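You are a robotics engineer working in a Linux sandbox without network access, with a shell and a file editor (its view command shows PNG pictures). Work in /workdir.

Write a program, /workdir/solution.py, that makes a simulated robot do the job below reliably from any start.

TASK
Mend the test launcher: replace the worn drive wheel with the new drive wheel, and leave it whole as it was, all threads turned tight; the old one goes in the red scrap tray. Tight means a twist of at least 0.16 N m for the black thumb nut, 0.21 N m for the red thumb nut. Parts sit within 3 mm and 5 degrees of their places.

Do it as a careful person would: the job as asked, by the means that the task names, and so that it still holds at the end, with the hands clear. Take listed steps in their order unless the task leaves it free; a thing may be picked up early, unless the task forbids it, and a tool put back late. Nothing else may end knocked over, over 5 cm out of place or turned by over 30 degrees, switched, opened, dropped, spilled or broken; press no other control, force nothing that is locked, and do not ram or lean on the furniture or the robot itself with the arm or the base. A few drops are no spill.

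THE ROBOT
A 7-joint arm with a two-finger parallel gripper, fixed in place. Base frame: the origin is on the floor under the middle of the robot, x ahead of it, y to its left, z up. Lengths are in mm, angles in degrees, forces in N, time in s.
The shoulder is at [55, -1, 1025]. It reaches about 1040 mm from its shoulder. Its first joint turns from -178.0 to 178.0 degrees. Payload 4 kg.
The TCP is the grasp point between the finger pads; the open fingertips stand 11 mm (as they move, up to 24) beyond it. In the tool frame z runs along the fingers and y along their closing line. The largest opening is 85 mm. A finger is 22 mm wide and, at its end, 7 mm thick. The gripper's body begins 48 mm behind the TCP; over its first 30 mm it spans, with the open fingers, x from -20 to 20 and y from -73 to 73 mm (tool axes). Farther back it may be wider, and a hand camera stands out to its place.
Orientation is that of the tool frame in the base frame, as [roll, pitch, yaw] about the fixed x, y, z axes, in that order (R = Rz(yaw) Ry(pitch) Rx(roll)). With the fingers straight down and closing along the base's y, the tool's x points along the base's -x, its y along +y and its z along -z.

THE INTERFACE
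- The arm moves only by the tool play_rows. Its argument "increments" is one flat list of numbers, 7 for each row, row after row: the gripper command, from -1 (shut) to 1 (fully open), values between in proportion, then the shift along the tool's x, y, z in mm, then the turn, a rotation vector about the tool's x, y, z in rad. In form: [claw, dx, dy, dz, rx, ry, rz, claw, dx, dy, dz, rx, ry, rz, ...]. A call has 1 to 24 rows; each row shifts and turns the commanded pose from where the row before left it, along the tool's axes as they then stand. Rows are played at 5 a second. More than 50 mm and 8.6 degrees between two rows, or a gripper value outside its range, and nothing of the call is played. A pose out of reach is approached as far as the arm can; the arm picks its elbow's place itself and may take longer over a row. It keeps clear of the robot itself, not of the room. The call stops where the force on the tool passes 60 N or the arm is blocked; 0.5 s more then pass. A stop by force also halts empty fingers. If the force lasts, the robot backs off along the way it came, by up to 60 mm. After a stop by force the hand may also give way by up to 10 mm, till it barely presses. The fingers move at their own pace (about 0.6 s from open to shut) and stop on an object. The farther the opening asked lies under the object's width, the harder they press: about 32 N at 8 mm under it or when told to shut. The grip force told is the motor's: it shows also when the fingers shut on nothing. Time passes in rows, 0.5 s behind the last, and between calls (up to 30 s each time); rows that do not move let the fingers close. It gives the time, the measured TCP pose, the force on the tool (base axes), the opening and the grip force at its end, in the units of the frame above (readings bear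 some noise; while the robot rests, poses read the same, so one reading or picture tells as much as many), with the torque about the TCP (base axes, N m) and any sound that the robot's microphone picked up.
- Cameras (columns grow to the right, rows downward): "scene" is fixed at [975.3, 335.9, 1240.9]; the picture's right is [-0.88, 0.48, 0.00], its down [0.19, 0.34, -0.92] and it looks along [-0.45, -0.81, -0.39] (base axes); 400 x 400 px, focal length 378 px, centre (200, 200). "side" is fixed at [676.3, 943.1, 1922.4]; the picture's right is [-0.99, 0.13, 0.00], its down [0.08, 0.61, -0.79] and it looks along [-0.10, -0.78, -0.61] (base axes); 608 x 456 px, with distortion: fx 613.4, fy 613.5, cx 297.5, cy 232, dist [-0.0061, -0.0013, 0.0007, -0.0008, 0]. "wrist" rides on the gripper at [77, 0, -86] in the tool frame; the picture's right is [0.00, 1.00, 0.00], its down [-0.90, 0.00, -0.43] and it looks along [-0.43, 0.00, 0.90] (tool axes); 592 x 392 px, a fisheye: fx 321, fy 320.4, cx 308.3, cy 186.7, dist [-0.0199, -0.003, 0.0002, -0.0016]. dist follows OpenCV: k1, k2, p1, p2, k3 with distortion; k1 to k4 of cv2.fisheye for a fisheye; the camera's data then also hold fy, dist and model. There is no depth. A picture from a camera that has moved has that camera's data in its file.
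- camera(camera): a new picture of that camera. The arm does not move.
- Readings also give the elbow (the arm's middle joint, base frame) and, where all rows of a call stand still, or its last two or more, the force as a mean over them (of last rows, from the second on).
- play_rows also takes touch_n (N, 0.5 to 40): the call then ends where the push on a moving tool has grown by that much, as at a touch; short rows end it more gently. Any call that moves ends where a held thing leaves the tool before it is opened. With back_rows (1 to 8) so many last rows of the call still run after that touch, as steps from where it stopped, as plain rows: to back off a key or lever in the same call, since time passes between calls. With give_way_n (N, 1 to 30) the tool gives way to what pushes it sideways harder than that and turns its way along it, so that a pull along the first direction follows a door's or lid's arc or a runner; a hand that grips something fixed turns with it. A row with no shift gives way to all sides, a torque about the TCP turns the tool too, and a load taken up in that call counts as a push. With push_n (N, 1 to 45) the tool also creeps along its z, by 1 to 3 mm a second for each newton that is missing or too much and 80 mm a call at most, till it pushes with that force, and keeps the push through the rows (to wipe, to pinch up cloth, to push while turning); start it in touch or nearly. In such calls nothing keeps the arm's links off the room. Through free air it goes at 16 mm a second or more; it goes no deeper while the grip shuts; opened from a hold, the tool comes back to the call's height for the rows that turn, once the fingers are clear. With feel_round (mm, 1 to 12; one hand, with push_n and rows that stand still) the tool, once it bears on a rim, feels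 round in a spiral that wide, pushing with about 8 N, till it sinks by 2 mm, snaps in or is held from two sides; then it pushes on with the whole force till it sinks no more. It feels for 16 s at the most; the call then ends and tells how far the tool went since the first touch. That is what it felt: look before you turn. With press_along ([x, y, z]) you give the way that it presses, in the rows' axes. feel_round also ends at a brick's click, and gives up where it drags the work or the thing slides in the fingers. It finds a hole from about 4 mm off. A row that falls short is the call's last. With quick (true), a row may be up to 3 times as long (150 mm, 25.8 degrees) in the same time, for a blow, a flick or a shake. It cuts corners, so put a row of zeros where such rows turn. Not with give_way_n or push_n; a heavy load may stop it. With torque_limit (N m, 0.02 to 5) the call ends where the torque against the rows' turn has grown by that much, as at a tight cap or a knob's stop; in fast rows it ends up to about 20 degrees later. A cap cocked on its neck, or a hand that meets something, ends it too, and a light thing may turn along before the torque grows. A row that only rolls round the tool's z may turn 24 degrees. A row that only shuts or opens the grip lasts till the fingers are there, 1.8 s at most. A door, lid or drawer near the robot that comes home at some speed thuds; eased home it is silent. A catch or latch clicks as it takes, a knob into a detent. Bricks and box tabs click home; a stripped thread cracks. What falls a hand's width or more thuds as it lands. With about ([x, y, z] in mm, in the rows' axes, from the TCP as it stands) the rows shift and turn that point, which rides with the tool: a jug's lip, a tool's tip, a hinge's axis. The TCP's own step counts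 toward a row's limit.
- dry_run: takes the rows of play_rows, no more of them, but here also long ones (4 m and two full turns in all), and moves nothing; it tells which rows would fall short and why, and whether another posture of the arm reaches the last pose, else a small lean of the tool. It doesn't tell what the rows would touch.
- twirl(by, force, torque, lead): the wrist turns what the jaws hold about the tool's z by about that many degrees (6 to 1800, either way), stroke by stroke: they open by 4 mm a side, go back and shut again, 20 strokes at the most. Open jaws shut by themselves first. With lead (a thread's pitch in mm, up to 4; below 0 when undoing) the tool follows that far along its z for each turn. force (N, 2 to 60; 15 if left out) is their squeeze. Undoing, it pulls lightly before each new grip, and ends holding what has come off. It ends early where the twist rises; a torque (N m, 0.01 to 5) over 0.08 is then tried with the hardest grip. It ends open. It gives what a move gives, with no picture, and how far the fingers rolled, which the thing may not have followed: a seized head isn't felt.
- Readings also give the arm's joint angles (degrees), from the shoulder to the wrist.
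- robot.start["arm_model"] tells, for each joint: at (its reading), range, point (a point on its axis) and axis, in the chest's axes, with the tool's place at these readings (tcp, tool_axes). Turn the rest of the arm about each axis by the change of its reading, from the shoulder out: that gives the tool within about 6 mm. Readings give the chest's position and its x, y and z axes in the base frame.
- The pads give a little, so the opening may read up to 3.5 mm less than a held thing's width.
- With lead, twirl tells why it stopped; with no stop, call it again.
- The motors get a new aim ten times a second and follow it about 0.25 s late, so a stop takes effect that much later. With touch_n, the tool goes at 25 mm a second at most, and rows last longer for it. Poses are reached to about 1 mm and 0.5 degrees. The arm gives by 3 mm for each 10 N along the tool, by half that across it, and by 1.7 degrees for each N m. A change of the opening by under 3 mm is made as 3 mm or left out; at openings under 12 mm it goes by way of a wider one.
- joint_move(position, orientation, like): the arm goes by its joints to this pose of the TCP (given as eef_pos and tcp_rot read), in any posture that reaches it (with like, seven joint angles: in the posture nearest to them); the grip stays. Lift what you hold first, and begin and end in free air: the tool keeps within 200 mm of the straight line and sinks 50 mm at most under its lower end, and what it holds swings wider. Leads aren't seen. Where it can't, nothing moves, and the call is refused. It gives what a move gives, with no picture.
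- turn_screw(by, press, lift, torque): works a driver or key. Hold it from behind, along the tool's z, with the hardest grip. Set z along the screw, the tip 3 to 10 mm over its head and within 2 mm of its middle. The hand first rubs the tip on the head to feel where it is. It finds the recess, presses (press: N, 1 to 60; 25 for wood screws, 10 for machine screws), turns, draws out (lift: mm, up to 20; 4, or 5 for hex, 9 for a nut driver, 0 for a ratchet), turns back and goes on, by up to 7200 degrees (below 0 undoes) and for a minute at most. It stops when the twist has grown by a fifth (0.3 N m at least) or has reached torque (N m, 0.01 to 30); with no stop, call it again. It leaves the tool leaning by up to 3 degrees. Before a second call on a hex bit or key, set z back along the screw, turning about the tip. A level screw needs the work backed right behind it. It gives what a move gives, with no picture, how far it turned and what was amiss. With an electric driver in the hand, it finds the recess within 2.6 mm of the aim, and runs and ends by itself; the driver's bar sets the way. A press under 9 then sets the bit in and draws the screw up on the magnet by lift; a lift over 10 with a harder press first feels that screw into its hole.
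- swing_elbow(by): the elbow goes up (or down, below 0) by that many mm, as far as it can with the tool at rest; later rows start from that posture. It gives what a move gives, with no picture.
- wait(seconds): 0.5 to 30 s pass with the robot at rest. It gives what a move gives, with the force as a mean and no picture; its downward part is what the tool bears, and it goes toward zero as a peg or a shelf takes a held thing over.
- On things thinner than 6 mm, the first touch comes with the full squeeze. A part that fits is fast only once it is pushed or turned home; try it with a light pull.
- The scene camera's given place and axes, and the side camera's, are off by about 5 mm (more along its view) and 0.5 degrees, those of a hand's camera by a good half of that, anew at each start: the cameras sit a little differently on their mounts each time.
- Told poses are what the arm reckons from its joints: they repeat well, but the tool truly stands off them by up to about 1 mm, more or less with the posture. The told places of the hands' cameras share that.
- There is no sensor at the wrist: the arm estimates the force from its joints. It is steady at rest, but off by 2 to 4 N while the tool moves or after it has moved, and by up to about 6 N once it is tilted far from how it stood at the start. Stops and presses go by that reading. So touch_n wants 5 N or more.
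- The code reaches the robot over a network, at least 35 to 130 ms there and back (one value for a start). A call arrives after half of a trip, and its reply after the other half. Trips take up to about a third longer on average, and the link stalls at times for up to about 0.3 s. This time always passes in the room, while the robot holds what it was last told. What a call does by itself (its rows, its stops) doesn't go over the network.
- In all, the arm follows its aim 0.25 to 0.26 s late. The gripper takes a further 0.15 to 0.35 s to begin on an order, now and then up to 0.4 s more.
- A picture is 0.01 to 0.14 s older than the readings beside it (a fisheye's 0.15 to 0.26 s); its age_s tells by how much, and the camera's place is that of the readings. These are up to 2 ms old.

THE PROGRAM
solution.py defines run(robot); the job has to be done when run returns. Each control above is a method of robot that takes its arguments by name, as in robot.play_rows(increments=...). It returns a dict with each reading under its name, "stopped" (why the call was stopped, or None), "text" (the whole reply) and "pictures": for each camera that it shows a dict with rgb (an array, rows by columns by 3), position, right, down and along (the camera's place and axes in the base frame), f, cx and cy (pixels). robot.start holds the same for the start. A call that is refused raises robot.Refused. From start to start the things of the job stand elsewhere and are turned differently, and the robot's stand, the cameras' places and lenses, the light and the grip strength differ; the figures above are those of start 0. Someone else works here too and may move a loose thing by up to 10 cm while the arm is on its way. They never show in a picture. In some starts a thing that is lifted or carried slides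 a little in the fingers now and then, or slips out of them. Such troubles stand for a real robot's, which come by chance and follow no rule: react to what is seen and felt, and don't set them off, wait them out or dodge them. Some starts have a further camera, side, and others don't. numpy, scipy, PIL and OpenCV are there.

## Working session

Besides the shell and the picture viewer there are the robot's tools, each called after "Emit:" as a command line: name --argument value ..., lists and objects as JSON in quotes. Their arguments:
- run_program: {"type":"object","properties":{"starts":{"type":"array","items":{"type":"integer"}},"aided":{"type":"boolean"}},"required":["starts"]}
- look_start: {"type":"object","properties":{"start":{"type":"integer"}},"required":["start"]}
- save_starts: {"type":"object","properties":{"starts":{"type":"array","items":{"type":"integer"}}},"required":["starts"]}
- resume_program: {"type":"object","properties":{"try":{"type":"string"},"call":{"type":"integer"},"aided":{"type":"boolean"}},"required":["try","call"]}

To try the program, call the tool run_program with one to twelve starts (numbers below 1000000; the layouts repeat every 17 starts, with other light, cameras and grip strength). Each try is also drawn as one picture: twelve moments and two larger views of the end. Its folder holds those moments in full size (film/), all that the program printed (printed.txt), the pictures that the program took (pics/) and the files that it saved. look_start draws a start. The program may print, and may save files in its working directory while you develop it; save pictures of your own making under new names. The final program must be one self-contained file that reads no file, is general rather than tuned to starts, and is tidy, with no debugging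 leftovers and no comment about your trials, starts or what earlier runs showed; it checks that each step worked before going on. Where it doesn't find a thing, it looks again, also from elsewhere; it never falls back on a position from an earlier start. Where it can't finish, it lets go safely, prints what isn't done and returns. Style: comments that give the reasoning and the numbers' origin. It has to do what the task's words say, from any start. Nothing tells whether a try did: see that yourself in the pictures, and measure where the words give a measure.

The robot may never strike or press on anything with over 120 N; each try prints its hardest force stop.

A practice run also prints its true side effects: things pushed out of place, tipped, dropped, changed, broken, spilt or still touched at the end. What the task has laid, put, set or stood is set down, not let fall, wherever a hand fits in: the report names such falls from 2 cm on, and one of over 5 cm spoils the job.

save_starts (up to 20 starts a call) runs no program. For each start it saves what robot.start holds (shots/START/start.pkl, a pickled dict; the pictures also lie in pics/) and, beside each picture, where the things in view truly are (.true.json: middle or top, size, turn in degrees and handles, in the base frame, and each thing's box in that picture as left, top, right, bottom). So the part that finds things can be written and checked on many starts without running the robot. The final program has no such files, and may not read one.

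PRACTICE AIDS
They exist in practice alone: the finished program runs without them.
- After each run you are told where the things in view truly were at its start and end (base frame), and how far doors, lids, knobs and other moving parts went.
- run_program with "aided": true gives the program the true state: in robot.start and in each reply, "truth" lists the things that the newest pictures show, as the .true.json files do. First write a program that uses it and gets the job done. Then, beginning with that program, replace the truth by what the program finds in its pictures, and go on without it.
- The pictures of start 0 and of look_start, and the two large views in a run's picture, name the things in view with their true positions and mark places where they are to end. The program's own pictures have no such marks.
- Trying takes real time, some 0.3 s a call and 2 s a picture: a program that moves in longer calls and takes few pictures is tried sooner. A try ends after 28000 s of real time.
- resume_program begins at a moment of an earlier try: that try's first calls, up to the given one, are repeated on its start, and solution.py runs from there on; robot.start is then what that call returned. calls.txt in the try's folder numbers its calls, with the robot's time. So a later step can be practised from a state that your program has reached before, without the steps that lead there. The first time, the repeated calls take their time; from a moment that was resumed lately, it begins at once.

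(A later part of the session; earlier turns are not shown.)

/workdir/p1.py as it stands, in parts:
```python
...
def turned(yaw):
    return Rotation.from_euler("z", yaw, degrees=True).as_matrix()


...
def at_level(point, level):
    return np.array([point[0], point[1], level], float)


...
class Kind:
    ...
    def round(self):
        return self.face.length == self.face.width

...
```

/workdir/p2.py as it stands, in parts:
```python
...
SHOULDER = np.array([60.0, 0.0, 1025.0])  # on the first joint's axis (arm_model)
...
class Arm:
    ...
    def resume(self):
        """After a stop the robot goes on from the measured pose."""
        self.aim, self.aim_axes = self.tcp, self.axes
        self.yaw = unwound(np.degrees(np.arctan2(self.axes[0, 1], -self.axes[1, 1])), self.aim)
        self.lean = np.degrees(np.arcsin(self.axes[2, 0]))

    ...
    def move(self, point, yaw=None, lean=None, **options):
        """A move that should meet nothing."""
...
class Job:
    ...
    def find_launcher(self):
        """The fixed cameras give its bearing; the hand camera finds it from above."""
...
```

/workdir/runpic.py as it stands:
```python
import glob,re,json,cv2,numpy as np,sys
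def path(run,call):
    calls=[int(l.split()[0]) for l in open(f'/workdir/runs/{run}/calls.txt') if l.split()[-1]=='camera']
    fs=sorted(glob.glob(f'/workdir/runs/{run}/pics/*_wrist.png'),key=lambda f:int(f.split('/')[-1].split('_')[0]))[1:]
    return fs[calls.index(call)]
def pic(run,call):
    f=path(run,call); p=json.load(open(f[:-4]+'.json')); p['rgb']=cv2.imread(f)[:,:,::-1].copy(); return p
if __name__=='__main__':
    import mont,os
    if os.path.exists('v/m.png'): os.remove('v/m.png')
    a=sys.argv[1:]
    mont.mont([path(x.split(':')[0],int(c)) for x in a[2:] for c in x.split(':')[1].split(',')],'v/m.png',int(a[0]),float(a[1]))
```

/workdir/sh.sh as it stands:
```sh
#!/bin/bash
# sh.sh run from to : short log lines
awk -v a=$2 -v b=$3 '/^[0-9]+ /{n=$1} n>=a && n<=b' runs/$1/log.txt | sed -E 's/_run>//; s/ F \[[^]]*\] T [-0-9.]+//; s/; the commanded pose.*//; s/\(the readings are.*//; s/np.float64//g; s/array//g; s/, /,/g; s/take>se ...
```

```bash
cd /workdir && ./sh.sh 020_start6 78 101 250; echo; ./sh.sh 020_start16 109 163 230 | grep -v -E "look 2|camera"
```

```text
78 t158 unscrew>stroke 16  p [523.1,-240.8,882.9] r [180,0,63] el [242,-224,1331] j [-50,44,-40,84,30,63,67] op 27.6  
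79 t163 unscrew>stroke 16  p [523.6,-239.7,882.5] r [180,0,-117] el [292,-108,1359] j [-24,37,6,85,-4,58,-86] op 42.4  
80 t167 unscrew>stroke 16  p [523.2,-240.5,883.0] r [180,0,63] el [242,-224,1331] j [-50,44,-40,84,30,63,67] op 27.6  
81 t172 unscrew>stroke 16  p [523.7,-239.8,882.0] r [180,0,-117] el [295,-103,1358] j [-22,37,8,85,-6,58,-85] op 42.4  
82 t176 unscrew>stroke 16  p [523.2,-240.5,882.8] r [-180,0,63] el [242,-223,1331] j [-49,44,-39,84,30,63,67] op 27.6  
83 t180 unscrew>stroke 16  p [523.6,-240.4,882.4] r [180,0,-118] el [293,-107,1358] j [-23,38,7,85,-5,58,-86] op 42.4  
84 t184 unscrew>stroke 16  p [522.9,-241.0,883.1] r [180,0,63] el [242,-224,1331] j [-50,44,-40,84,30,63,67] op 27.6  
85 t188 unscrew>stroke 16  p [523.5,-240.0,882.3] r [180,0,-117] el [293,-107,1358] j [-23,38,7,85,-5,58,-86] op 42.4  
86 t193 unscrew>stroke 16  p [523.0,-240.8,883.0] r [180,0,63] el [242,-224,1331] j [-50,44,-40,84,30,63,67] op 27.6  
87 t197 unscrew>stroke 16  p [523.2,-239.4,882.1] r [-180,0,-117] el [292,-106,1359] j [-23,37,7,85,-5,58,-86] op 42.4  
88 t201 unscrew>stroke 16  p [523.5,-240.2,882.5] r [180,0,63] el [242,-223,1331] j [-50,44,-39,84,30,63,67] op 27.6  
89 t205 unscrew>stroke 16  p [523.8,-240.0,882.4] r [-180,0,-117] el [293,-105,1359] j [-23,37,7,85,-5,58,-86] op 42.4  
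90 t210 unscrew>stroke 16  p [523.6,-240.0,882.5] r [180,0,63] el [242,-222,1332] j [-49,44,-39,84,30,63,68] op 27.6  
91 t210 unscrew>grip>pinch>jaws 1  p [523.6,-240.1,882.5] r [180,0,63] el [242,-222,1332] j [-49,44,-39,84,30,63,68] op 27.6  
92 t212 unscrew 7 {'touch_n': 10} p [523.3,-239.9,891.0] r [180,0,63] el [240,-220,1335] j [-49,43,-39,83,29,64,68] op 27.6  
93 t213 take>lift 1 {'touch_n': 20} p [523.3,-240.0,894.1] r [180,0,63] el [239,-219,1337] j [-49,43,-39,83,29,64,68] op 27.6  
>>> Trying again: the arm fell short.
>>> Trying again: no room for the hand at the red nut.
>>> Trying again: no room for the hand at the red nut.
>>> Trying again: no room for the hand at the red nut.
>>> Trying again: no room for the hand at the red nut.
>>> Trying again: no room for the hand at the red nut.
>>> Trying again: no room for the hand at the red nut.
>>> Trying again: no room for the hand at the red nut.
>>> FAILED red nut it kept going wrong
94 t216 let_fall>travel 1  p [522.7,-240.1,910.5] r [-180,0,63] el [235,-215,1341] j [-49,42,-40,81,28,67,69] op 27.6  
95 t220 let_fall>travel 14  p [278.0,-630.7,909.5] r [-180,0,63] el [113,-364,1229] j [-81,62,-37,37,32,88,122] op 27.6  
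96 t221 let_fall 4  p [275.2,-685.3,873.0] r [-180,0,63] el [176,-394,1117] j [-73,78,-34,1,34,101,135] op 43.6  heard: thud
97 t223 let_fall>jaws 1  p [275.1,-685.3,872.9] r [-180,0,63] el [176,-394,1117] j [-73,78,-34,1,34,101,135] op 0.0  
>>> dropped red nut
98 t225 locate>look_from 7  p [281.9,-696.8,764.1] r [178,1,63] el [149,-403,1108] j [-77,79,-28,20,27,81,130] op 0.0 stopped in row 6: the force on the tool passed its limit at 165 N 
>>> Trying again: stopped in row 6: the force on the tool passed its limit at 165 N 
99 t226 locate>look_from 9  p [282.3,-697.0,763.9] r [180,1,63] el [163,-403,1089] j [-75,82,-27,13,27,86,132] op 0.0 stopped in row 3: the force on the tool passed its limit at 72 N 
>>> Trying again: stopped in row 3: the force on the tool passed its limit at 72 N 
100 t227 locate>look_from 9  p [282.4,-697.9,763.9] r [180,0,63] el [167,-403,1082] j [-74,82,-26,11,26,87,133] op 0.0 stopped in row 3: the force on the tool passed its limit at 84 N 
>>> Trying again: stopped in row 3: the force on the tool passed its limit at 84 N 
101 t228 locate>look_from 9  p [283.2,-699.6,763.8] r [179,0,63] el [169,-403,1077] j [-74,83,-25,9,25,88,133] op 0.0 stopped in row 3: the force on the tool passed its limit at 89 N 
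>>> Trying again: stopped in row 3: the force on the tool passed its limit at 89 N 

   ## inspect 109 red nut [ 259.25 -559.23  739.66] [(([ 249.6,-565.5, 749.7]),0,0.75,1.0),None,(([ 249.8,-565.4, 754.7]),0,0.72,0.72)]
110 t242 right>travel 2  p [276.6,-531.5,856.0] r [180,-25,-120] el [266,-190,1339] j [-41,41,24,93,12,37,-71] op 85.2  
111 t247 right>travel 24  p [258.3,-559.7,856.4] r [-180,40,45] el [222,-270,1305] j [-58,48,-12,86,60,61,57] op 85.2  
112 t248 right>travel 2  p [257.3,-559.0,814.0] r [-180,40,45] el [233,-285,1281] j [-58,53,-12,86,63,58,52] op 85.2  
113 t250 right>lower>jaws 1  p [257.8,-559.2,813.6] r [-180,40,45] el [233,-285,1281] j [-58,53,-12,86,63,58,53] op 46.5  
114 t250 right>lower 1  p [257.9,-559.9,795.3] r [-180,40,45] el [241,-290,1270] j [-57,54,-11,86,64,57,51] op 46.5  
115 t251 right>lower>centre 1  p [256.7,-558.1,794.4] r [-180,40,45] el [240,-290,1271] j [-57,54,-11,87,64,57,50] op 46.5  
116 t252 right>lower>centre 1  p [257.1,-557.1,794.8] r [-180,40,45] el [241,-290,1271] j [-57,54,-11,87,64,57,50] op 46.5  
117 t253 right>lower>centre 1  p [257.1,-557.2,794.8] r [-180,40,45] el [240,-290,1271] j [-57,54,-11,87,64,57,50] op 46.5  
118 t254 right>lower>centre 1  p [257.9,-558.6,794.7] r [-180,40,45] el [241,-290,1270] j [-57,54,-11,87,64,57,51] op 46.5  
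119 t256 right>lower 7 {'touch_n': 10} p [257.6,-558.5,769.0] r [-180,40,45] el [250,-297,1254] j [-56,57,-10,87,65,55,48] op 46.5  
120 t257 right>lower>centre 1  p [257.8,-557.7,769.5] r [-180,40,45] el [250,-297,1255] j [-56,57,-10,87,65,55,48] op 46.5  
121 t258 right>lower>centre 1  p [257.7,-557.8,769.5] r [-180,40,45] el [250,-297,1255] j [-56,57,-10,87,65,55,48] op 46.5  
122 t258 right>lower>centre 1  p [256.3,-558.3,769.2] r [-180,40,45] el [249,-297,1255] j [-57,57,-9,87,65,55,48] op 46.5  
123 t259 right>lower>centre 1  p [257.9,-557.6,769.4] r [-180,40,45] el [250,-297,1255] j [-56,57,-10,87,65,55,48] op 46.5  
124 t260 right>grip>pinch>jaws 1  p [257.8,-557.7,769.4] r [-180,40,45] el [250,-297,1255] j [-56,57,-10,87,65,55,48] op 28.8  
125 t262 right>lift 3 {'touch_n': 20} p [257.8,-557.5,776.7] r [-180,40,45] el [248,-294,1260] j [-57,56,-10,87,65,55,49] op 28.8  
   ## right red nut 3 tipped True middle [ 7.36 -0.   26.19] opening 28.8
126 t264 right>travel 2  p [257.3,-556.8,835.4] r [-180,40,45] el [229,-275,1295] j [-58,50,-11,86,61,59,55] op 28.8  
127 t269 right>travel 24  p [239.9,-600.1,836.0] r [180,-40,-115] el [346,-180,1276] j [-31,53,45,97,0,17,-60] op 28.8  
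128 t270 right>travel 3  p [237.7,-605.3,835.9] r [180,-50,-135] el [419,-158,1178] j [-22,68,58,84,-4,37,-81] op 28.8  
129 t274 right>travel>lift_elbow swing_elbow {'by': 200} p [237.7,-605.3,836.3] r [180,-50,-135] el [300,-249,1264] j [-45,55,12,83,55,51,-123] op 28.8  
130 t274 right>travel 1  p [237.4,-605.4,812.9] r [180,-50,-135] el [310,-254,1248] j [-45,58,13,83,56,50,-125] op 28.8  
131 t275 right>set_down 1  p [237.9,-605.4,800.2] r [180,-50,-135] el [315,-257,1240] j [-44,59,13,83,56,49,-126] op 28.8  
132 t277 right>set_down 5 {'touch_n': 8} p [237.5,-605.0,778.0] r [180,-50,-135] el [320,-264,1225] j [-45,61,13,82,57,48,-128] op 28.8  
133 t280 right>set_down>feel_down 12 {'touch_n': 7} p [237.2,-605.2,765.6] r [180,-50,-135] el [324,-266,1216] j [-44,63,13,82,57,47,-130] op 28.8 stopped in row 10: the force on the tool changed by as much as was asked
134 t281 right>set_down>release>jaws 1  p [237.2,-605.1,765.5] r [180,-50,-135] el [324,-266,1216] j [-44,63,13,82,57,47,-130] op 41.5  
135 t282 right>travel 1  p [236.8,-604.9,775.7] r [180,-50,-135] el [321,-263,1223] j [-44,62,13,82,57,47,-129] op 41.5  
136 t283 right>travel 2  p [238.1,-605.1,810.4] r [180,-50,-135] el [311,-255,1246] j [-44,58,13,82,55,50,-125] op 85.2  
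137 t285 right>inspect>travel 2  p [237.2,-604.5,871.7] r [-180,-50,-135] el [287,-240,1285] j [-46,52,11,82,54,54,-119] op 85.2  
138 t290 right>inspect>travel 23  p [202.1,-630.6,871.8] r [180,-30,-3] el [22,-338,1272] j [-96,54,-10,62,156,-65,-83] op 85.2 stopped in row 20: the arm was blocked
>>> Trying again: stopped in row 20: the arm was blocked
139 t291 locate>look_from 6  p [201.9,-630.2,924.7] r [180,-30,-3] el [35,-323,1293] j [-94,50,-5,58,153,-72,-84] op 85.2 stopped in row 4: the arm was blocked
>>> Trying again: stopped in row 4: the arm was blocked
140 t292 locate>look_from 4  p [204.7,-629.8,1036.2] r [180,-30,-3] el [42,-306,1313] j [-92,47,-4,45,153,-87,-92] op 85.2 stopped in row 4: the arm was blocked
>>> Trying again: stopped in row 4: the arm was blocked
141 t294 locate>look_from 1  p [205.2,-629.9,1039.0] r [180,-30,-3] el [43,-306,1313] j [-92,47,-4,44,153,-87,-93] op 85.2 stopped in row 1: the arm was blocked
>>> Trying again: stopped in row 1: the arm was blocked
142 t294 locate>look_from 1  p [205.8,-629.6,1045.9] r [180,-30,-3] el [43,-306,1314] j [-92,47,-4,43,153,-88,-93] op 85.2  
143 t296 locate>look_from 6  p [347.6,-586.2,1046.1] r [180,-25,-45] el [166,-197,1381] j [-60,32,15,69,158,-59,-145] op 85.2  
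146 t299 locate>look_from 1  p [346.7,-586.7,1045.4] r [180,-25,-45] el [165,-197,1381] j [-60,32,15,69,158,-59,-145] op 85.2  
147 t301 locate>look_from 11  p [585.8,-346.8,1045.9] r [180,-25,-45] el [325,11,1352] j [4,38,65,77,140,-61,-165] op 85.2  
150 t304 locate>look_from 1  p [586.7,-346.2,1045.9] r [-180,-25,-45] el [324,10,1352] j [4,38,65,77,139,-61,-165] op 85.2  
151 t306 locate>look_from 6  p [466.2,-466.5,1045.7] r [-180,-25,-45] el [294,-72,1367] j [-15,35,62,80,135,-62,-144] op 85.2  
   ## fit 145 spot_on_pin red 29.6 from [ 558.29 -418.42  870.66] d [-2.15 -1.94  0.  ] dyaw 0.0 e 0.1 c 0.16
   ## fit 149 spot_on_pin red 29.6 from [ 558.29 -418.42  870.66] d [1.72 2.44 0.  ] dyaw 0.0 e 0.19 c 0.0
   ## fit 153 spot_on_pin red 29.6 from [ 558.29 -418.42  870.66] d [-2.29 -2.41  0.  ] dyaw 0.0 e 0.16 c 0.0
154 t311 locate><genexpr>>inspect>travel>lift_elbow swing_elbow {'by': 200} p [466.3,-466.8,1046.0] r [-180,-25,-45] el [187,-132,1403] j [-44,26,9,79,171,-51,-169] op 85.2  
155 t314 locate><genexpr>>inspect>travel 10  p [213.9,-594.5,883.8] r [-180,-25,-90] el [266,-202,1331] j [-43,43,48,95,134,-35,-160] op 85.2  
156 t315 locate><genexpr>>inspect>travel>lift_elbow swing_elbow {'by': 200} p [213.9,-594.6,883.9] r [-180,-25,-90] el [235,-208,1346] j [-49,40,38,95,146,-30,-169] op 85.2  
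157 t316 locate><genexpr>>inspect>travel 2  p [213.8,-593.7,819.3] r [-180,-25,-90] el [259,-235,1312] j [-48,46,38,98,130,-24,-156] op 85.2  
   ## true red thumb nut [224.0,-622.0,754.0] yaw -45.0 tilt 90
   ## inspect 159 red nut [ 213.17 -628.77  739.66] [None,(([ 221.8,-625. , 769.3]),225,0.63,0.99),None]
160 t320 right>travel 7  p [218.5,-608.0,817.5] r [-180,-13,-111] el [379,-259,1114] j [-38,77,89,78,102,-79,-175] op 85.2  
>>> Trying again: the arm fell short.
161 t321 right>travel>lift_elbow swing_elbow {'by': 200} p [218.2,-608.2,817.9] r [-180,-13,-111] el [379,-260,1115] j [-38,77,89,78,102,-79,-175] op 85.2  
162 t322 right>travel 4  p [217.9,-608.8,818.1] r [-180,-13,-112] el [381,-271,1058] j [-38,85,102,78,92,-90,-175] op 85.2  
>>> Trying again: the arm fell short.
163 t323 right>travel>lift_elbow swing_elbow {'by': 200} p [218.2,-608.9,818.6] r [-180,-13,-112] el [381,-268,1071] j [-38,83,99,78,94,-88,-175] op 85.2  
```

View /workdir/runs/020_start6/film.png

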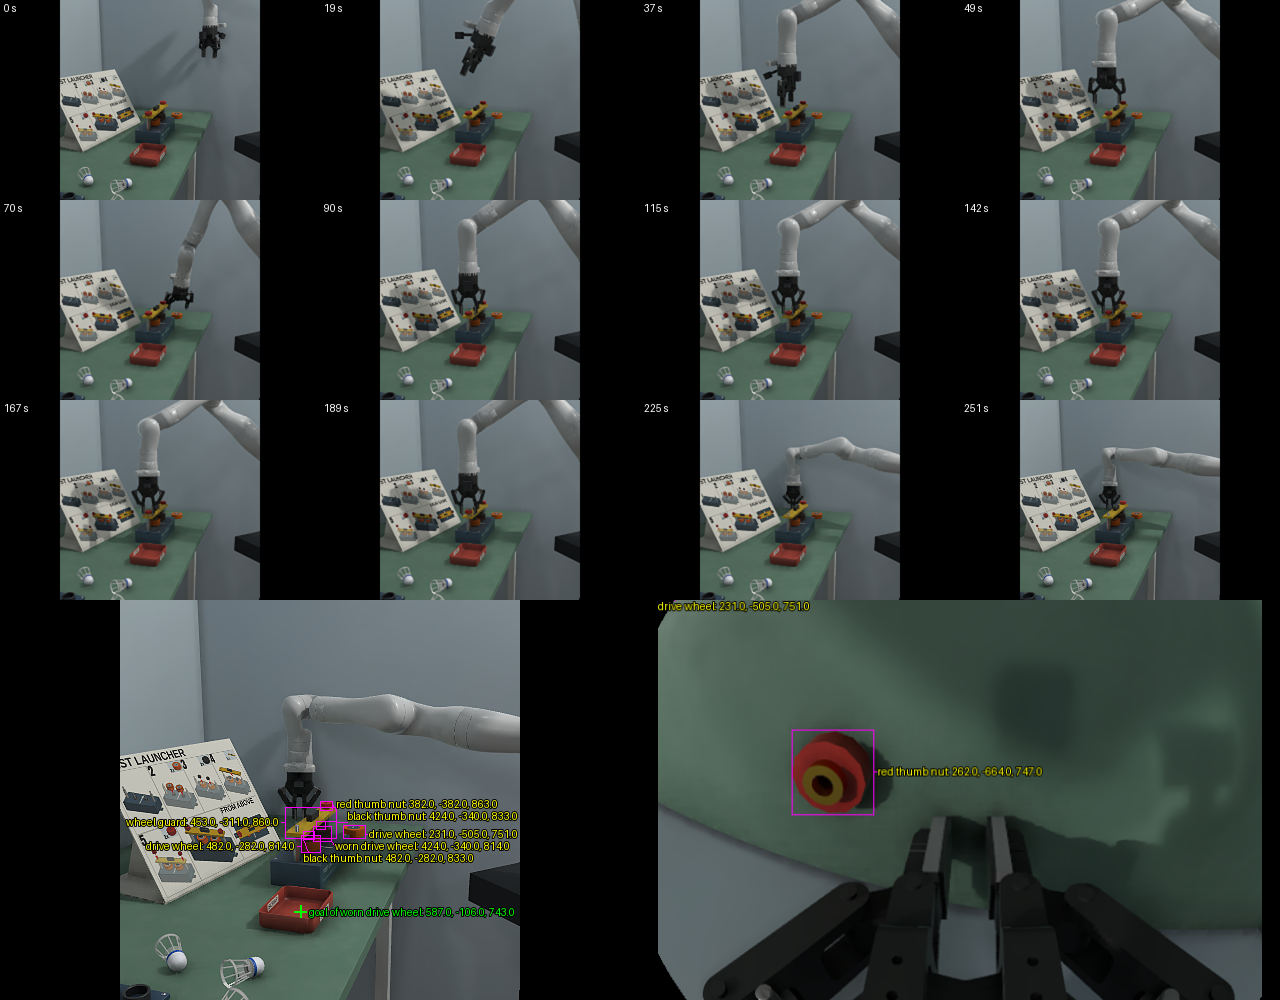

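```bash
cd /workdir && grep -E "unscrew>stroke" runs/015_start103/log.txt | head -14 | grep -oE "p \[[^]]*\]" | tr '\n' ' '; echo; ./sh.sh 020_start6 58 68 170; ls runs/020_start6; sed -n 64,68p runs/020_start6/calls.txt | cut -c1-300; python3 runpic.py 3 1.0 020_start11:147,151 020_start8:145 2>&1 | tail -1; grep camera runs/020_start11/log.txt | awk '{printf "%s ",$1}' | cut -c1-200
```

```text
p [594.2, -311.6, 882.8] p [594.7, -311.8, 884.2] p [594.5, -311.9, 884.8] p [594.3, -312.0, 886.5] p [594.3, -311.6, 886.7] p [594.2, -312.1, 887.6] p [594.7, -312.1, 888.7] p [594.5, -311.7, 889.3] p [594.2, -311.9, 889.5] p [594.2, -311.8, 890.2] p [594.8, -311.5, 891.3] p [593.9, -312.3, 891.9] p [594.1, -311.5, 892.6] p [453.1, -452.9, 883.7] 
58 t90 unscrew>surround>lower 7 {'touch_n': 10} p [522.9,-240.3,881.7] r [-180,0,-117] el [292,-107,1359] j [-24,37,6,85,-4,58,-86] op 46.4  
59 t91 unscrew>surround>lower>centre 1  p [523.3,-239.3,881.8] r [-180,0,-117] el [292,-107,1359] j [-24,37,6,85,-4,58,-86] op 46.4  
60 t92 unscrew>surround>lower>centre 1  p [523.2,-239.5,881.8] r [-180,0,-117] el [292,-107,1359] j [-24,37,6,85,-4,58,-86] op 46.4  
61 t93 unscrew>surround>lower>centre 1  p [522.7,-240.3,882.0] r [-180,0,-117] el [292,-107,1359] j [-24,37,6,85,-4,58,-86] op 46.4  
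62 t94 unscrew>surround>lower>centre 1  p [522.8,-240.2,882.0] r [-180,0,-117] el [292,-107,1359] j [-24,37,6,85,-4,58,-86] op 46.4  
63 t95 unscrew>surround>pinch>jaws 1  p [523.5,-239.8,882.1] r [-180,0,-117] el [292,-107,1359] j [-24,37,6,85,-4,58,-86] op 28.4  
64 t99 unscrew>stroke 16  p [523.2,-240.4,882.3] r [180,0,63] el [241,-225,1331] j [-50,44,-40,84,30,63,67] op 28.0  
65 t103 unscrew>stroke 16  p [523.8,-240.3,881.8] r [180,0,-117] el [294,-106,1358] j [-23,37,7,85,-5,58,-86] op 41.6  
66 t107 unscrew>stroke 16  p [523.2,-240.7,882.2] r [-180,0,63] el [241,-226,1330] j [-50,44,-40,84,30,63,67] op 28.0  
67 t111 unscrew>stroke 16  p [524.0,-239.9,882.5] r [-180,0,-117] el [292,-108,1359] j [-24,37,6,85,-4,58,-86] op 42.4  
68 t116 unscrew>stroke 16  p [522.9,-240.8,882.9] r [180,0,63] el [241,-225,1331] j [-50,44,-40,84,30,63,67] op 27.6  
calls.txt
film
film.png
log.txt
look_003.pkl
look_007.pkl
look_011.pkl
look_015.pkl
look_024.pkl
look_027.pkl
look_031.pkl
look_034.pkl
look_038.pkl
look_041.pkl
look_045.pkl
look_050.pkl
pics
printed.txt
solution.py
truth_003.pkl
truth_007.pkl
truth_011.pkl
truth_015.pkl
truth_024.pkl
truth_027.pkl
truth_031.pkl
truth_034.pkl
truth_038.pkl
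truth_041.pkl
truth_045.pkl
truth_050.pkl
64 98.6 s play_rows
65 102.8 s play_rows
66 107.1 s play_rows
67 111.3 s play_rows
68 115.5 s play_rows
ValueError: 147 is not in list
3 7 11 15 24 27 31 34 38 41 45 50 98 102 106 110 113 134 138 142 146 150 154 158 162 166 170 174 178 182 186 190 194 198 202 206 210 214 218 222 226 230 234 238 242 246 250 254 258 262 266 270 274 278
```

```bash
cd /workdir && cat > e4.py <<'E'

def _run(robot):
    job = Job(robot); arm = job.arm
    job.find_launcher()
    p = at_level(SHOULDER + 520 * turned(-45)[:, 0], 1100.0)
    arm.move(p, -45, 0.0)
    def raw(rows, tag):
        a, A = arm.tcp, arm.axes
        arm.reading = robot.play_rows(increments=[float(x) for r in rows for x in r])
        print(tag, np.round(A.T @ (arm.tcp - a), 1), np.round(Rotation.from_matrix(A.T @ arm.axes).as_rotvec(), 4), '|', arm.reading['stopped'], '|', [l for l in arm.reading['text'].splitlines() if ':' not in l[:22]])
    for d in (0.04, 0.14, 0.16):
        for k in range(3): raw([[1, 0, 0, d, 0, 0, 0]] * 24, 'z %.2f' % d)
    for d in (0.0004, 0.0014, 0.0044):
        for k in range(2): raw([[1, 0, 0, 0, 0, 0, d]] * 24, 'rz %.4f' % d)
    arm.reading = robot.wait(seconds=0.5); arm.resume(); arm.move(p, -45, 0.0)
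    raw([[1, 30, 0, 0, 0, 0, 0]] * 8, 'out 240'); print(arm.reading['text'])
    raw([[1, -30, 0, 0, 0, 0, 0]] * 8, 'back 240')
    print(robot.dry_run(increments=[1, 300, 0, 0, 0, 0, 0]))
E
cat p1.py p2.py dev.py e4.py > solution.py
```

```text
(no output)
```

Emit:
run_program --starts '[6]'

```text
start 6: the program crashed; ended at 101 s after 24 calls; force stops 0; side effects: none; picture: runs/021_start6/film.png
truly, at the start (base frame, mm): wheel guard middle [453.0, -311.0, 860.0], turned -135.0 degrees; drive wheel middle [482.0, -282.0, 814.0], turned -135.0 degrees; drive wheel middle [231.0, -505.0, 751.0], turned -148.0 degrees; black thumb nut middle [482.0, -282.0, 833.0], turned -135.0 degrees; red thumb nut middle [523.0, -240.0, 863.0], turned -135.0 degrees; black thumb nut middle [424.0, -340.0, 833.0], turned -135.0 degrees; red thumb nut middle [382.0, -382.0, 863.0], turned -135.0 degrees; worn drive wheel middle [424.0, -340.0, 814.0], turned -135.0 degrees; red scrap tray top [587.0, -106.0, 743.0], turned -135.0 degrees
truly, at the end (base frame, mm): wheel guard middle [453.0, -311.0, 860.0], turned -135.0 degrees; drive wheel middle [482.0, -282.0, 814.0], turned -135.0 degrees; drive wheel middle [231.0, -505.0, 751.0], turned -148.0 degrees; black thumb nut middle [482.0, -282.0, 833.0], turned -135.0 degrees; red thumb nut middle [523.0, -240.0, 863.0], turned -135.0 degrees; black thumb nut middle [424.0, -340.0, 833.0], turned -135.0 degrees; red thumb nut middle [382.0, -382.0, 863.0], turned -135.0 degrees; worn drive wheel middle [424.0, -340.0, 814.0], turned -135.0 degrees; red scrap tray top [587.0, -106.0, 743.0], turned -135.0 degrees
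001 -0.0001  0.0349] | None | ["joints allow a turn about the tool's z of: [180.0, -210.0]"]
rz 0.0014 [-0.1 -0.1 -0.1] [-0.0001 -0.0001  0.0349] | None | ["joints allow a turn about the tool's z of: [180.0, -210.0]"]
rz 0.0044 [ 0.1 -0.4 -0. ] [ 0.0014 -0.0001  0.0977] | None | ["joints allow a turn about the tool's z of: [170.0, -220.0]"]
rz 0.0044 [ 0.3 -0.1  0.1] [0.0014 0.0001 0.1082] | None | ["joints allow a turn about the tool's z of: [170.0, -220.0]"]
out 240 [105.4  -0.    1.6] [ 0.     -0.      0.0017] | None | ['out of reach, approached as far as the arm can: row 4 (row 4: joint 6 at its end (1 is at the shoulder); short by 14.0 mm and 0.0 degrees)', "joints allow a turn about the tool's z of: [170.0, -170.0]"]
time_s: 97.8
eef_pos: [501.5, -442.7, 1099.3]
tcp_rot: [179.9, 0.0, -45.2]
force: [-0.1, 0.9, -0.1]
wrist_torque: [-0.33, 0.05, 0.22]
opening: 85.2
finger_force: 0.2
joint angles: [-45.5, 55.5, -6.3, 7.1, 6.0, 117.4, -0.5]
elbow: [299.0, -250.9, 1263.8]
out of reach, approached as far as the arm can: row 4 (row 4: joint 6 at its end (1 is at the shoulder); short by 14.0 mm and 0.0 degrees)
joints allow a turn about the tool's z of: [170.0, -170.0]
chest position: [0.2, 0.0, 1024.8]
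chest axes: [[1.0, 0.0, 0.0], [0.0, 1.0, 0.0], [0.0, 0.0, 1.0]]
back 240 [-240.3    0.8    0.4] [-0.      0.0035  0.    ] | None | ["joints allow a turn about the tool's z of: [180.0, -180.0]"]
Traceback (most recent call last):
  File "solution.py", line 1400, in run
    _run(_Spy(robot))
    ~~~~^^^^^^^^^^^^^
  File "solution.py", line 1418, in _run
    print(robot.dry_run(increments=[1, 300, 0, 0, 0, 0, 0]))
          ~~~~~~~~~~~~~^^^^^^^^^^^^^^^^^^^^^^^^^^^^^^^^^^^^
  File "solution.py", line 1376, in g
    print(s.n, 't%.0f' % r['time_s'], '>'.join(st), len(kw.get('increments', [])) // 7 or name, k or '', 'p', r['eef_pos'], 'r', [round(x) for x in r['tcp_rot']], 'F', [round(x) for x in r['force']], 'T', r['wrist_torque'][2], 'el', [round(x) for x in r['elbow']], 'j', [round(x) for x in r['joint angles']], 'op', r['opening'], (r['stopped'] or '')[:110], ' '.join(l for l in r['text'].splitlines() if any(w in l for w in ('sound', 'heard', 'crack', 'thud', 'click'))), file=_LOG, flush=True)
                         ~^^^^^^^^^^
KeyError: 'time_s'
```

```bash
cd /workdir; head -16 runs/021_start6/printed.txt | cut -c1-70; sed -n '/^class Arm/,/^# ---.*the table/p' p2.py | head -75
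```

```text
z 0.04 [-0.1 -0.2 -0.3] [0.     0.0017 0.    ] | None | ["joints allow
z 0.04 [0. 0. 0.] [0. 0. 0.] | None | ["joints allow a turn about the 
z 0.04 [0. 0. 0.] [0. 0. 0.] | None | ["joints allow a turn about the 
z 0.14 [-0.   0.1  2. ] [0. 0. 0.] | None | ["joints allow a turn abou
z 0.14 [0.1 0.2 3. ] [0. 0. 0.] | None | ["joints allow a turn about t
z 0.14 [-0.2 -0.4  2. ] [0. 0. 0.] | None | ["joints allow a turn abou
z 0.16 [0.1 0.1 5.2] [0. 0. 0.] | None | ["joints allow a turn about t
z 0.16 [0.3 0.2 5. ] [0. 0. 0.] | None | ["joints allow a turn about t
z 0.16 [-0.1 -0.4  4.1] [0. 0. 0.] | None | ["joints allow a turn abou
rz 0.0004 [0. 0. 0.] [-0.     -0.      0.0087] | None | ["joints allow
rz 0.0004 [0. 0. 0.] [-0.     -0.      0.0087] | None | ["joints allow
rz 0.0014 [ 0.1 -0.   0.4] [-0.0001 -0.0001  0.0349] | None | ["joints
rz 0.0014 [-0.1 -0.1 -0.1] [-0.0001 -0.0001  0.0349] | None | ["joints
rz 0.0044 [ 0.1 -0.4 -0. ] [ 0.0014 -0.0001  0.0977] | None | ["joints
rz 0.0044 [ 0.3 -0.1  0.1] [0.0014 0.0001 0.1082] | None | ["joints al
out 240 [105.4  -0.    1.6] [ 0.     -0.      0.0017] | None | ['out o
class Arm:
    """Turns places into rows. Rows count from the commanded pose, so that is kept here."""

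    def __init__(self, robot):
        self.robot = robot
        self.reading = robot.start
        self.gap = 85.0  # the opening asked for
        self.resume()

    @property
    def tcp(self):
        return np.array(self.reading["eef_pos"], float)

    @property
    def axes(self):
        return Rotation.from_euler("xyz", self.reading["tcp_rot"], degrees=True).as_matrix()

    @property
    def opening(self):
        return self.reading["opening"]

    def resume(self):
        """After a stop the robot goes on from the measured pose."""
        self.aim, self.aim_axes = self.tcp, self.axes
        self.yaw = unwound(np.degrees(np.arctan2(self.axes[0, 1], -self.axes[1, 1])), self.aim)
        self.lean = np.degrees(np.arcsin(self.axes[2, 0]))

    def row(self, shift=(0, 0, 0), turn=(0, 0, 0)):
        return [self.gap / 42.5 - 1, *shift, *turn]

    def play(self, rows, **options):
        """Play rows; tell why they were stopped, if they were."""
        for first in range(0, len(rows), 24):
            numbers = [float(number) for row in rows[first:first + 24] for number in row]
            self.reading = self.robot.play_rows(increments=numbers, **options)
            if self.reading["stopped"]:
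                self.resume()
                return self.reading["stopped"]
        return None

    def go(self, point, yaw=None, lean=None, step=34.0, level=False, **options):
        """A straight move, or a level one at the point's height, that dips where the reach asks for it."""
        yaw = self.yaw if yaw is None else yaw
        lean = self.lean if lean is None else lean
        count = 1 + int(max(np.linalg.norm(point - self.aim) / step,
                            np.hypot(yaw - self.yaw, lean - self.lean) / 7.5))
        start = at_level(self.aim, point[2]) if level else self.aim
        rows = []
        for *place, self.yaw, self.lean in np.linspace(
                [*start, self.yaw, self.lean], [*point, yaw, lean], count + 1)[1:]:
            axes = tool_axes(self.yaw, self.lean)
            height = np.clip(min(place[2], ceiling(place, axes)), self.aim[2] - step, self.aim[2] + step)
            place = at_level(place, height)
            turn = Rotation.from_matrix(self.aim_axes.T @ axes).as_rotvec()
            rows.append(self.row(self.aim_axes.T @ (place - self.aim), turn))
            self.aim, self.aim_axes = place, axes
        return self.play(rows, **options)

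    def move(self, point, yaw=None, lean=None, **options):
        """A move that should meet nothing."""
        stopped = self.go(point, yaw, lean, **options)
        if stopped:
            raise Setback(stopped)
        if np.linalg.norm(self.tcp - self.aim) > 8:
            self.resume()
            raise Setback("the arm fell short")

    def centre(self, point):
        """Work off the millimetre by which friction in the joints leaves the tool off its aim."""
        for _ in range(4):
            miss = at_level(point - self.tcp, 0)
            if np.linalg.norm(miss) < 0.3:
                return
            self.move(self.aim + 0.7 * miss)
```

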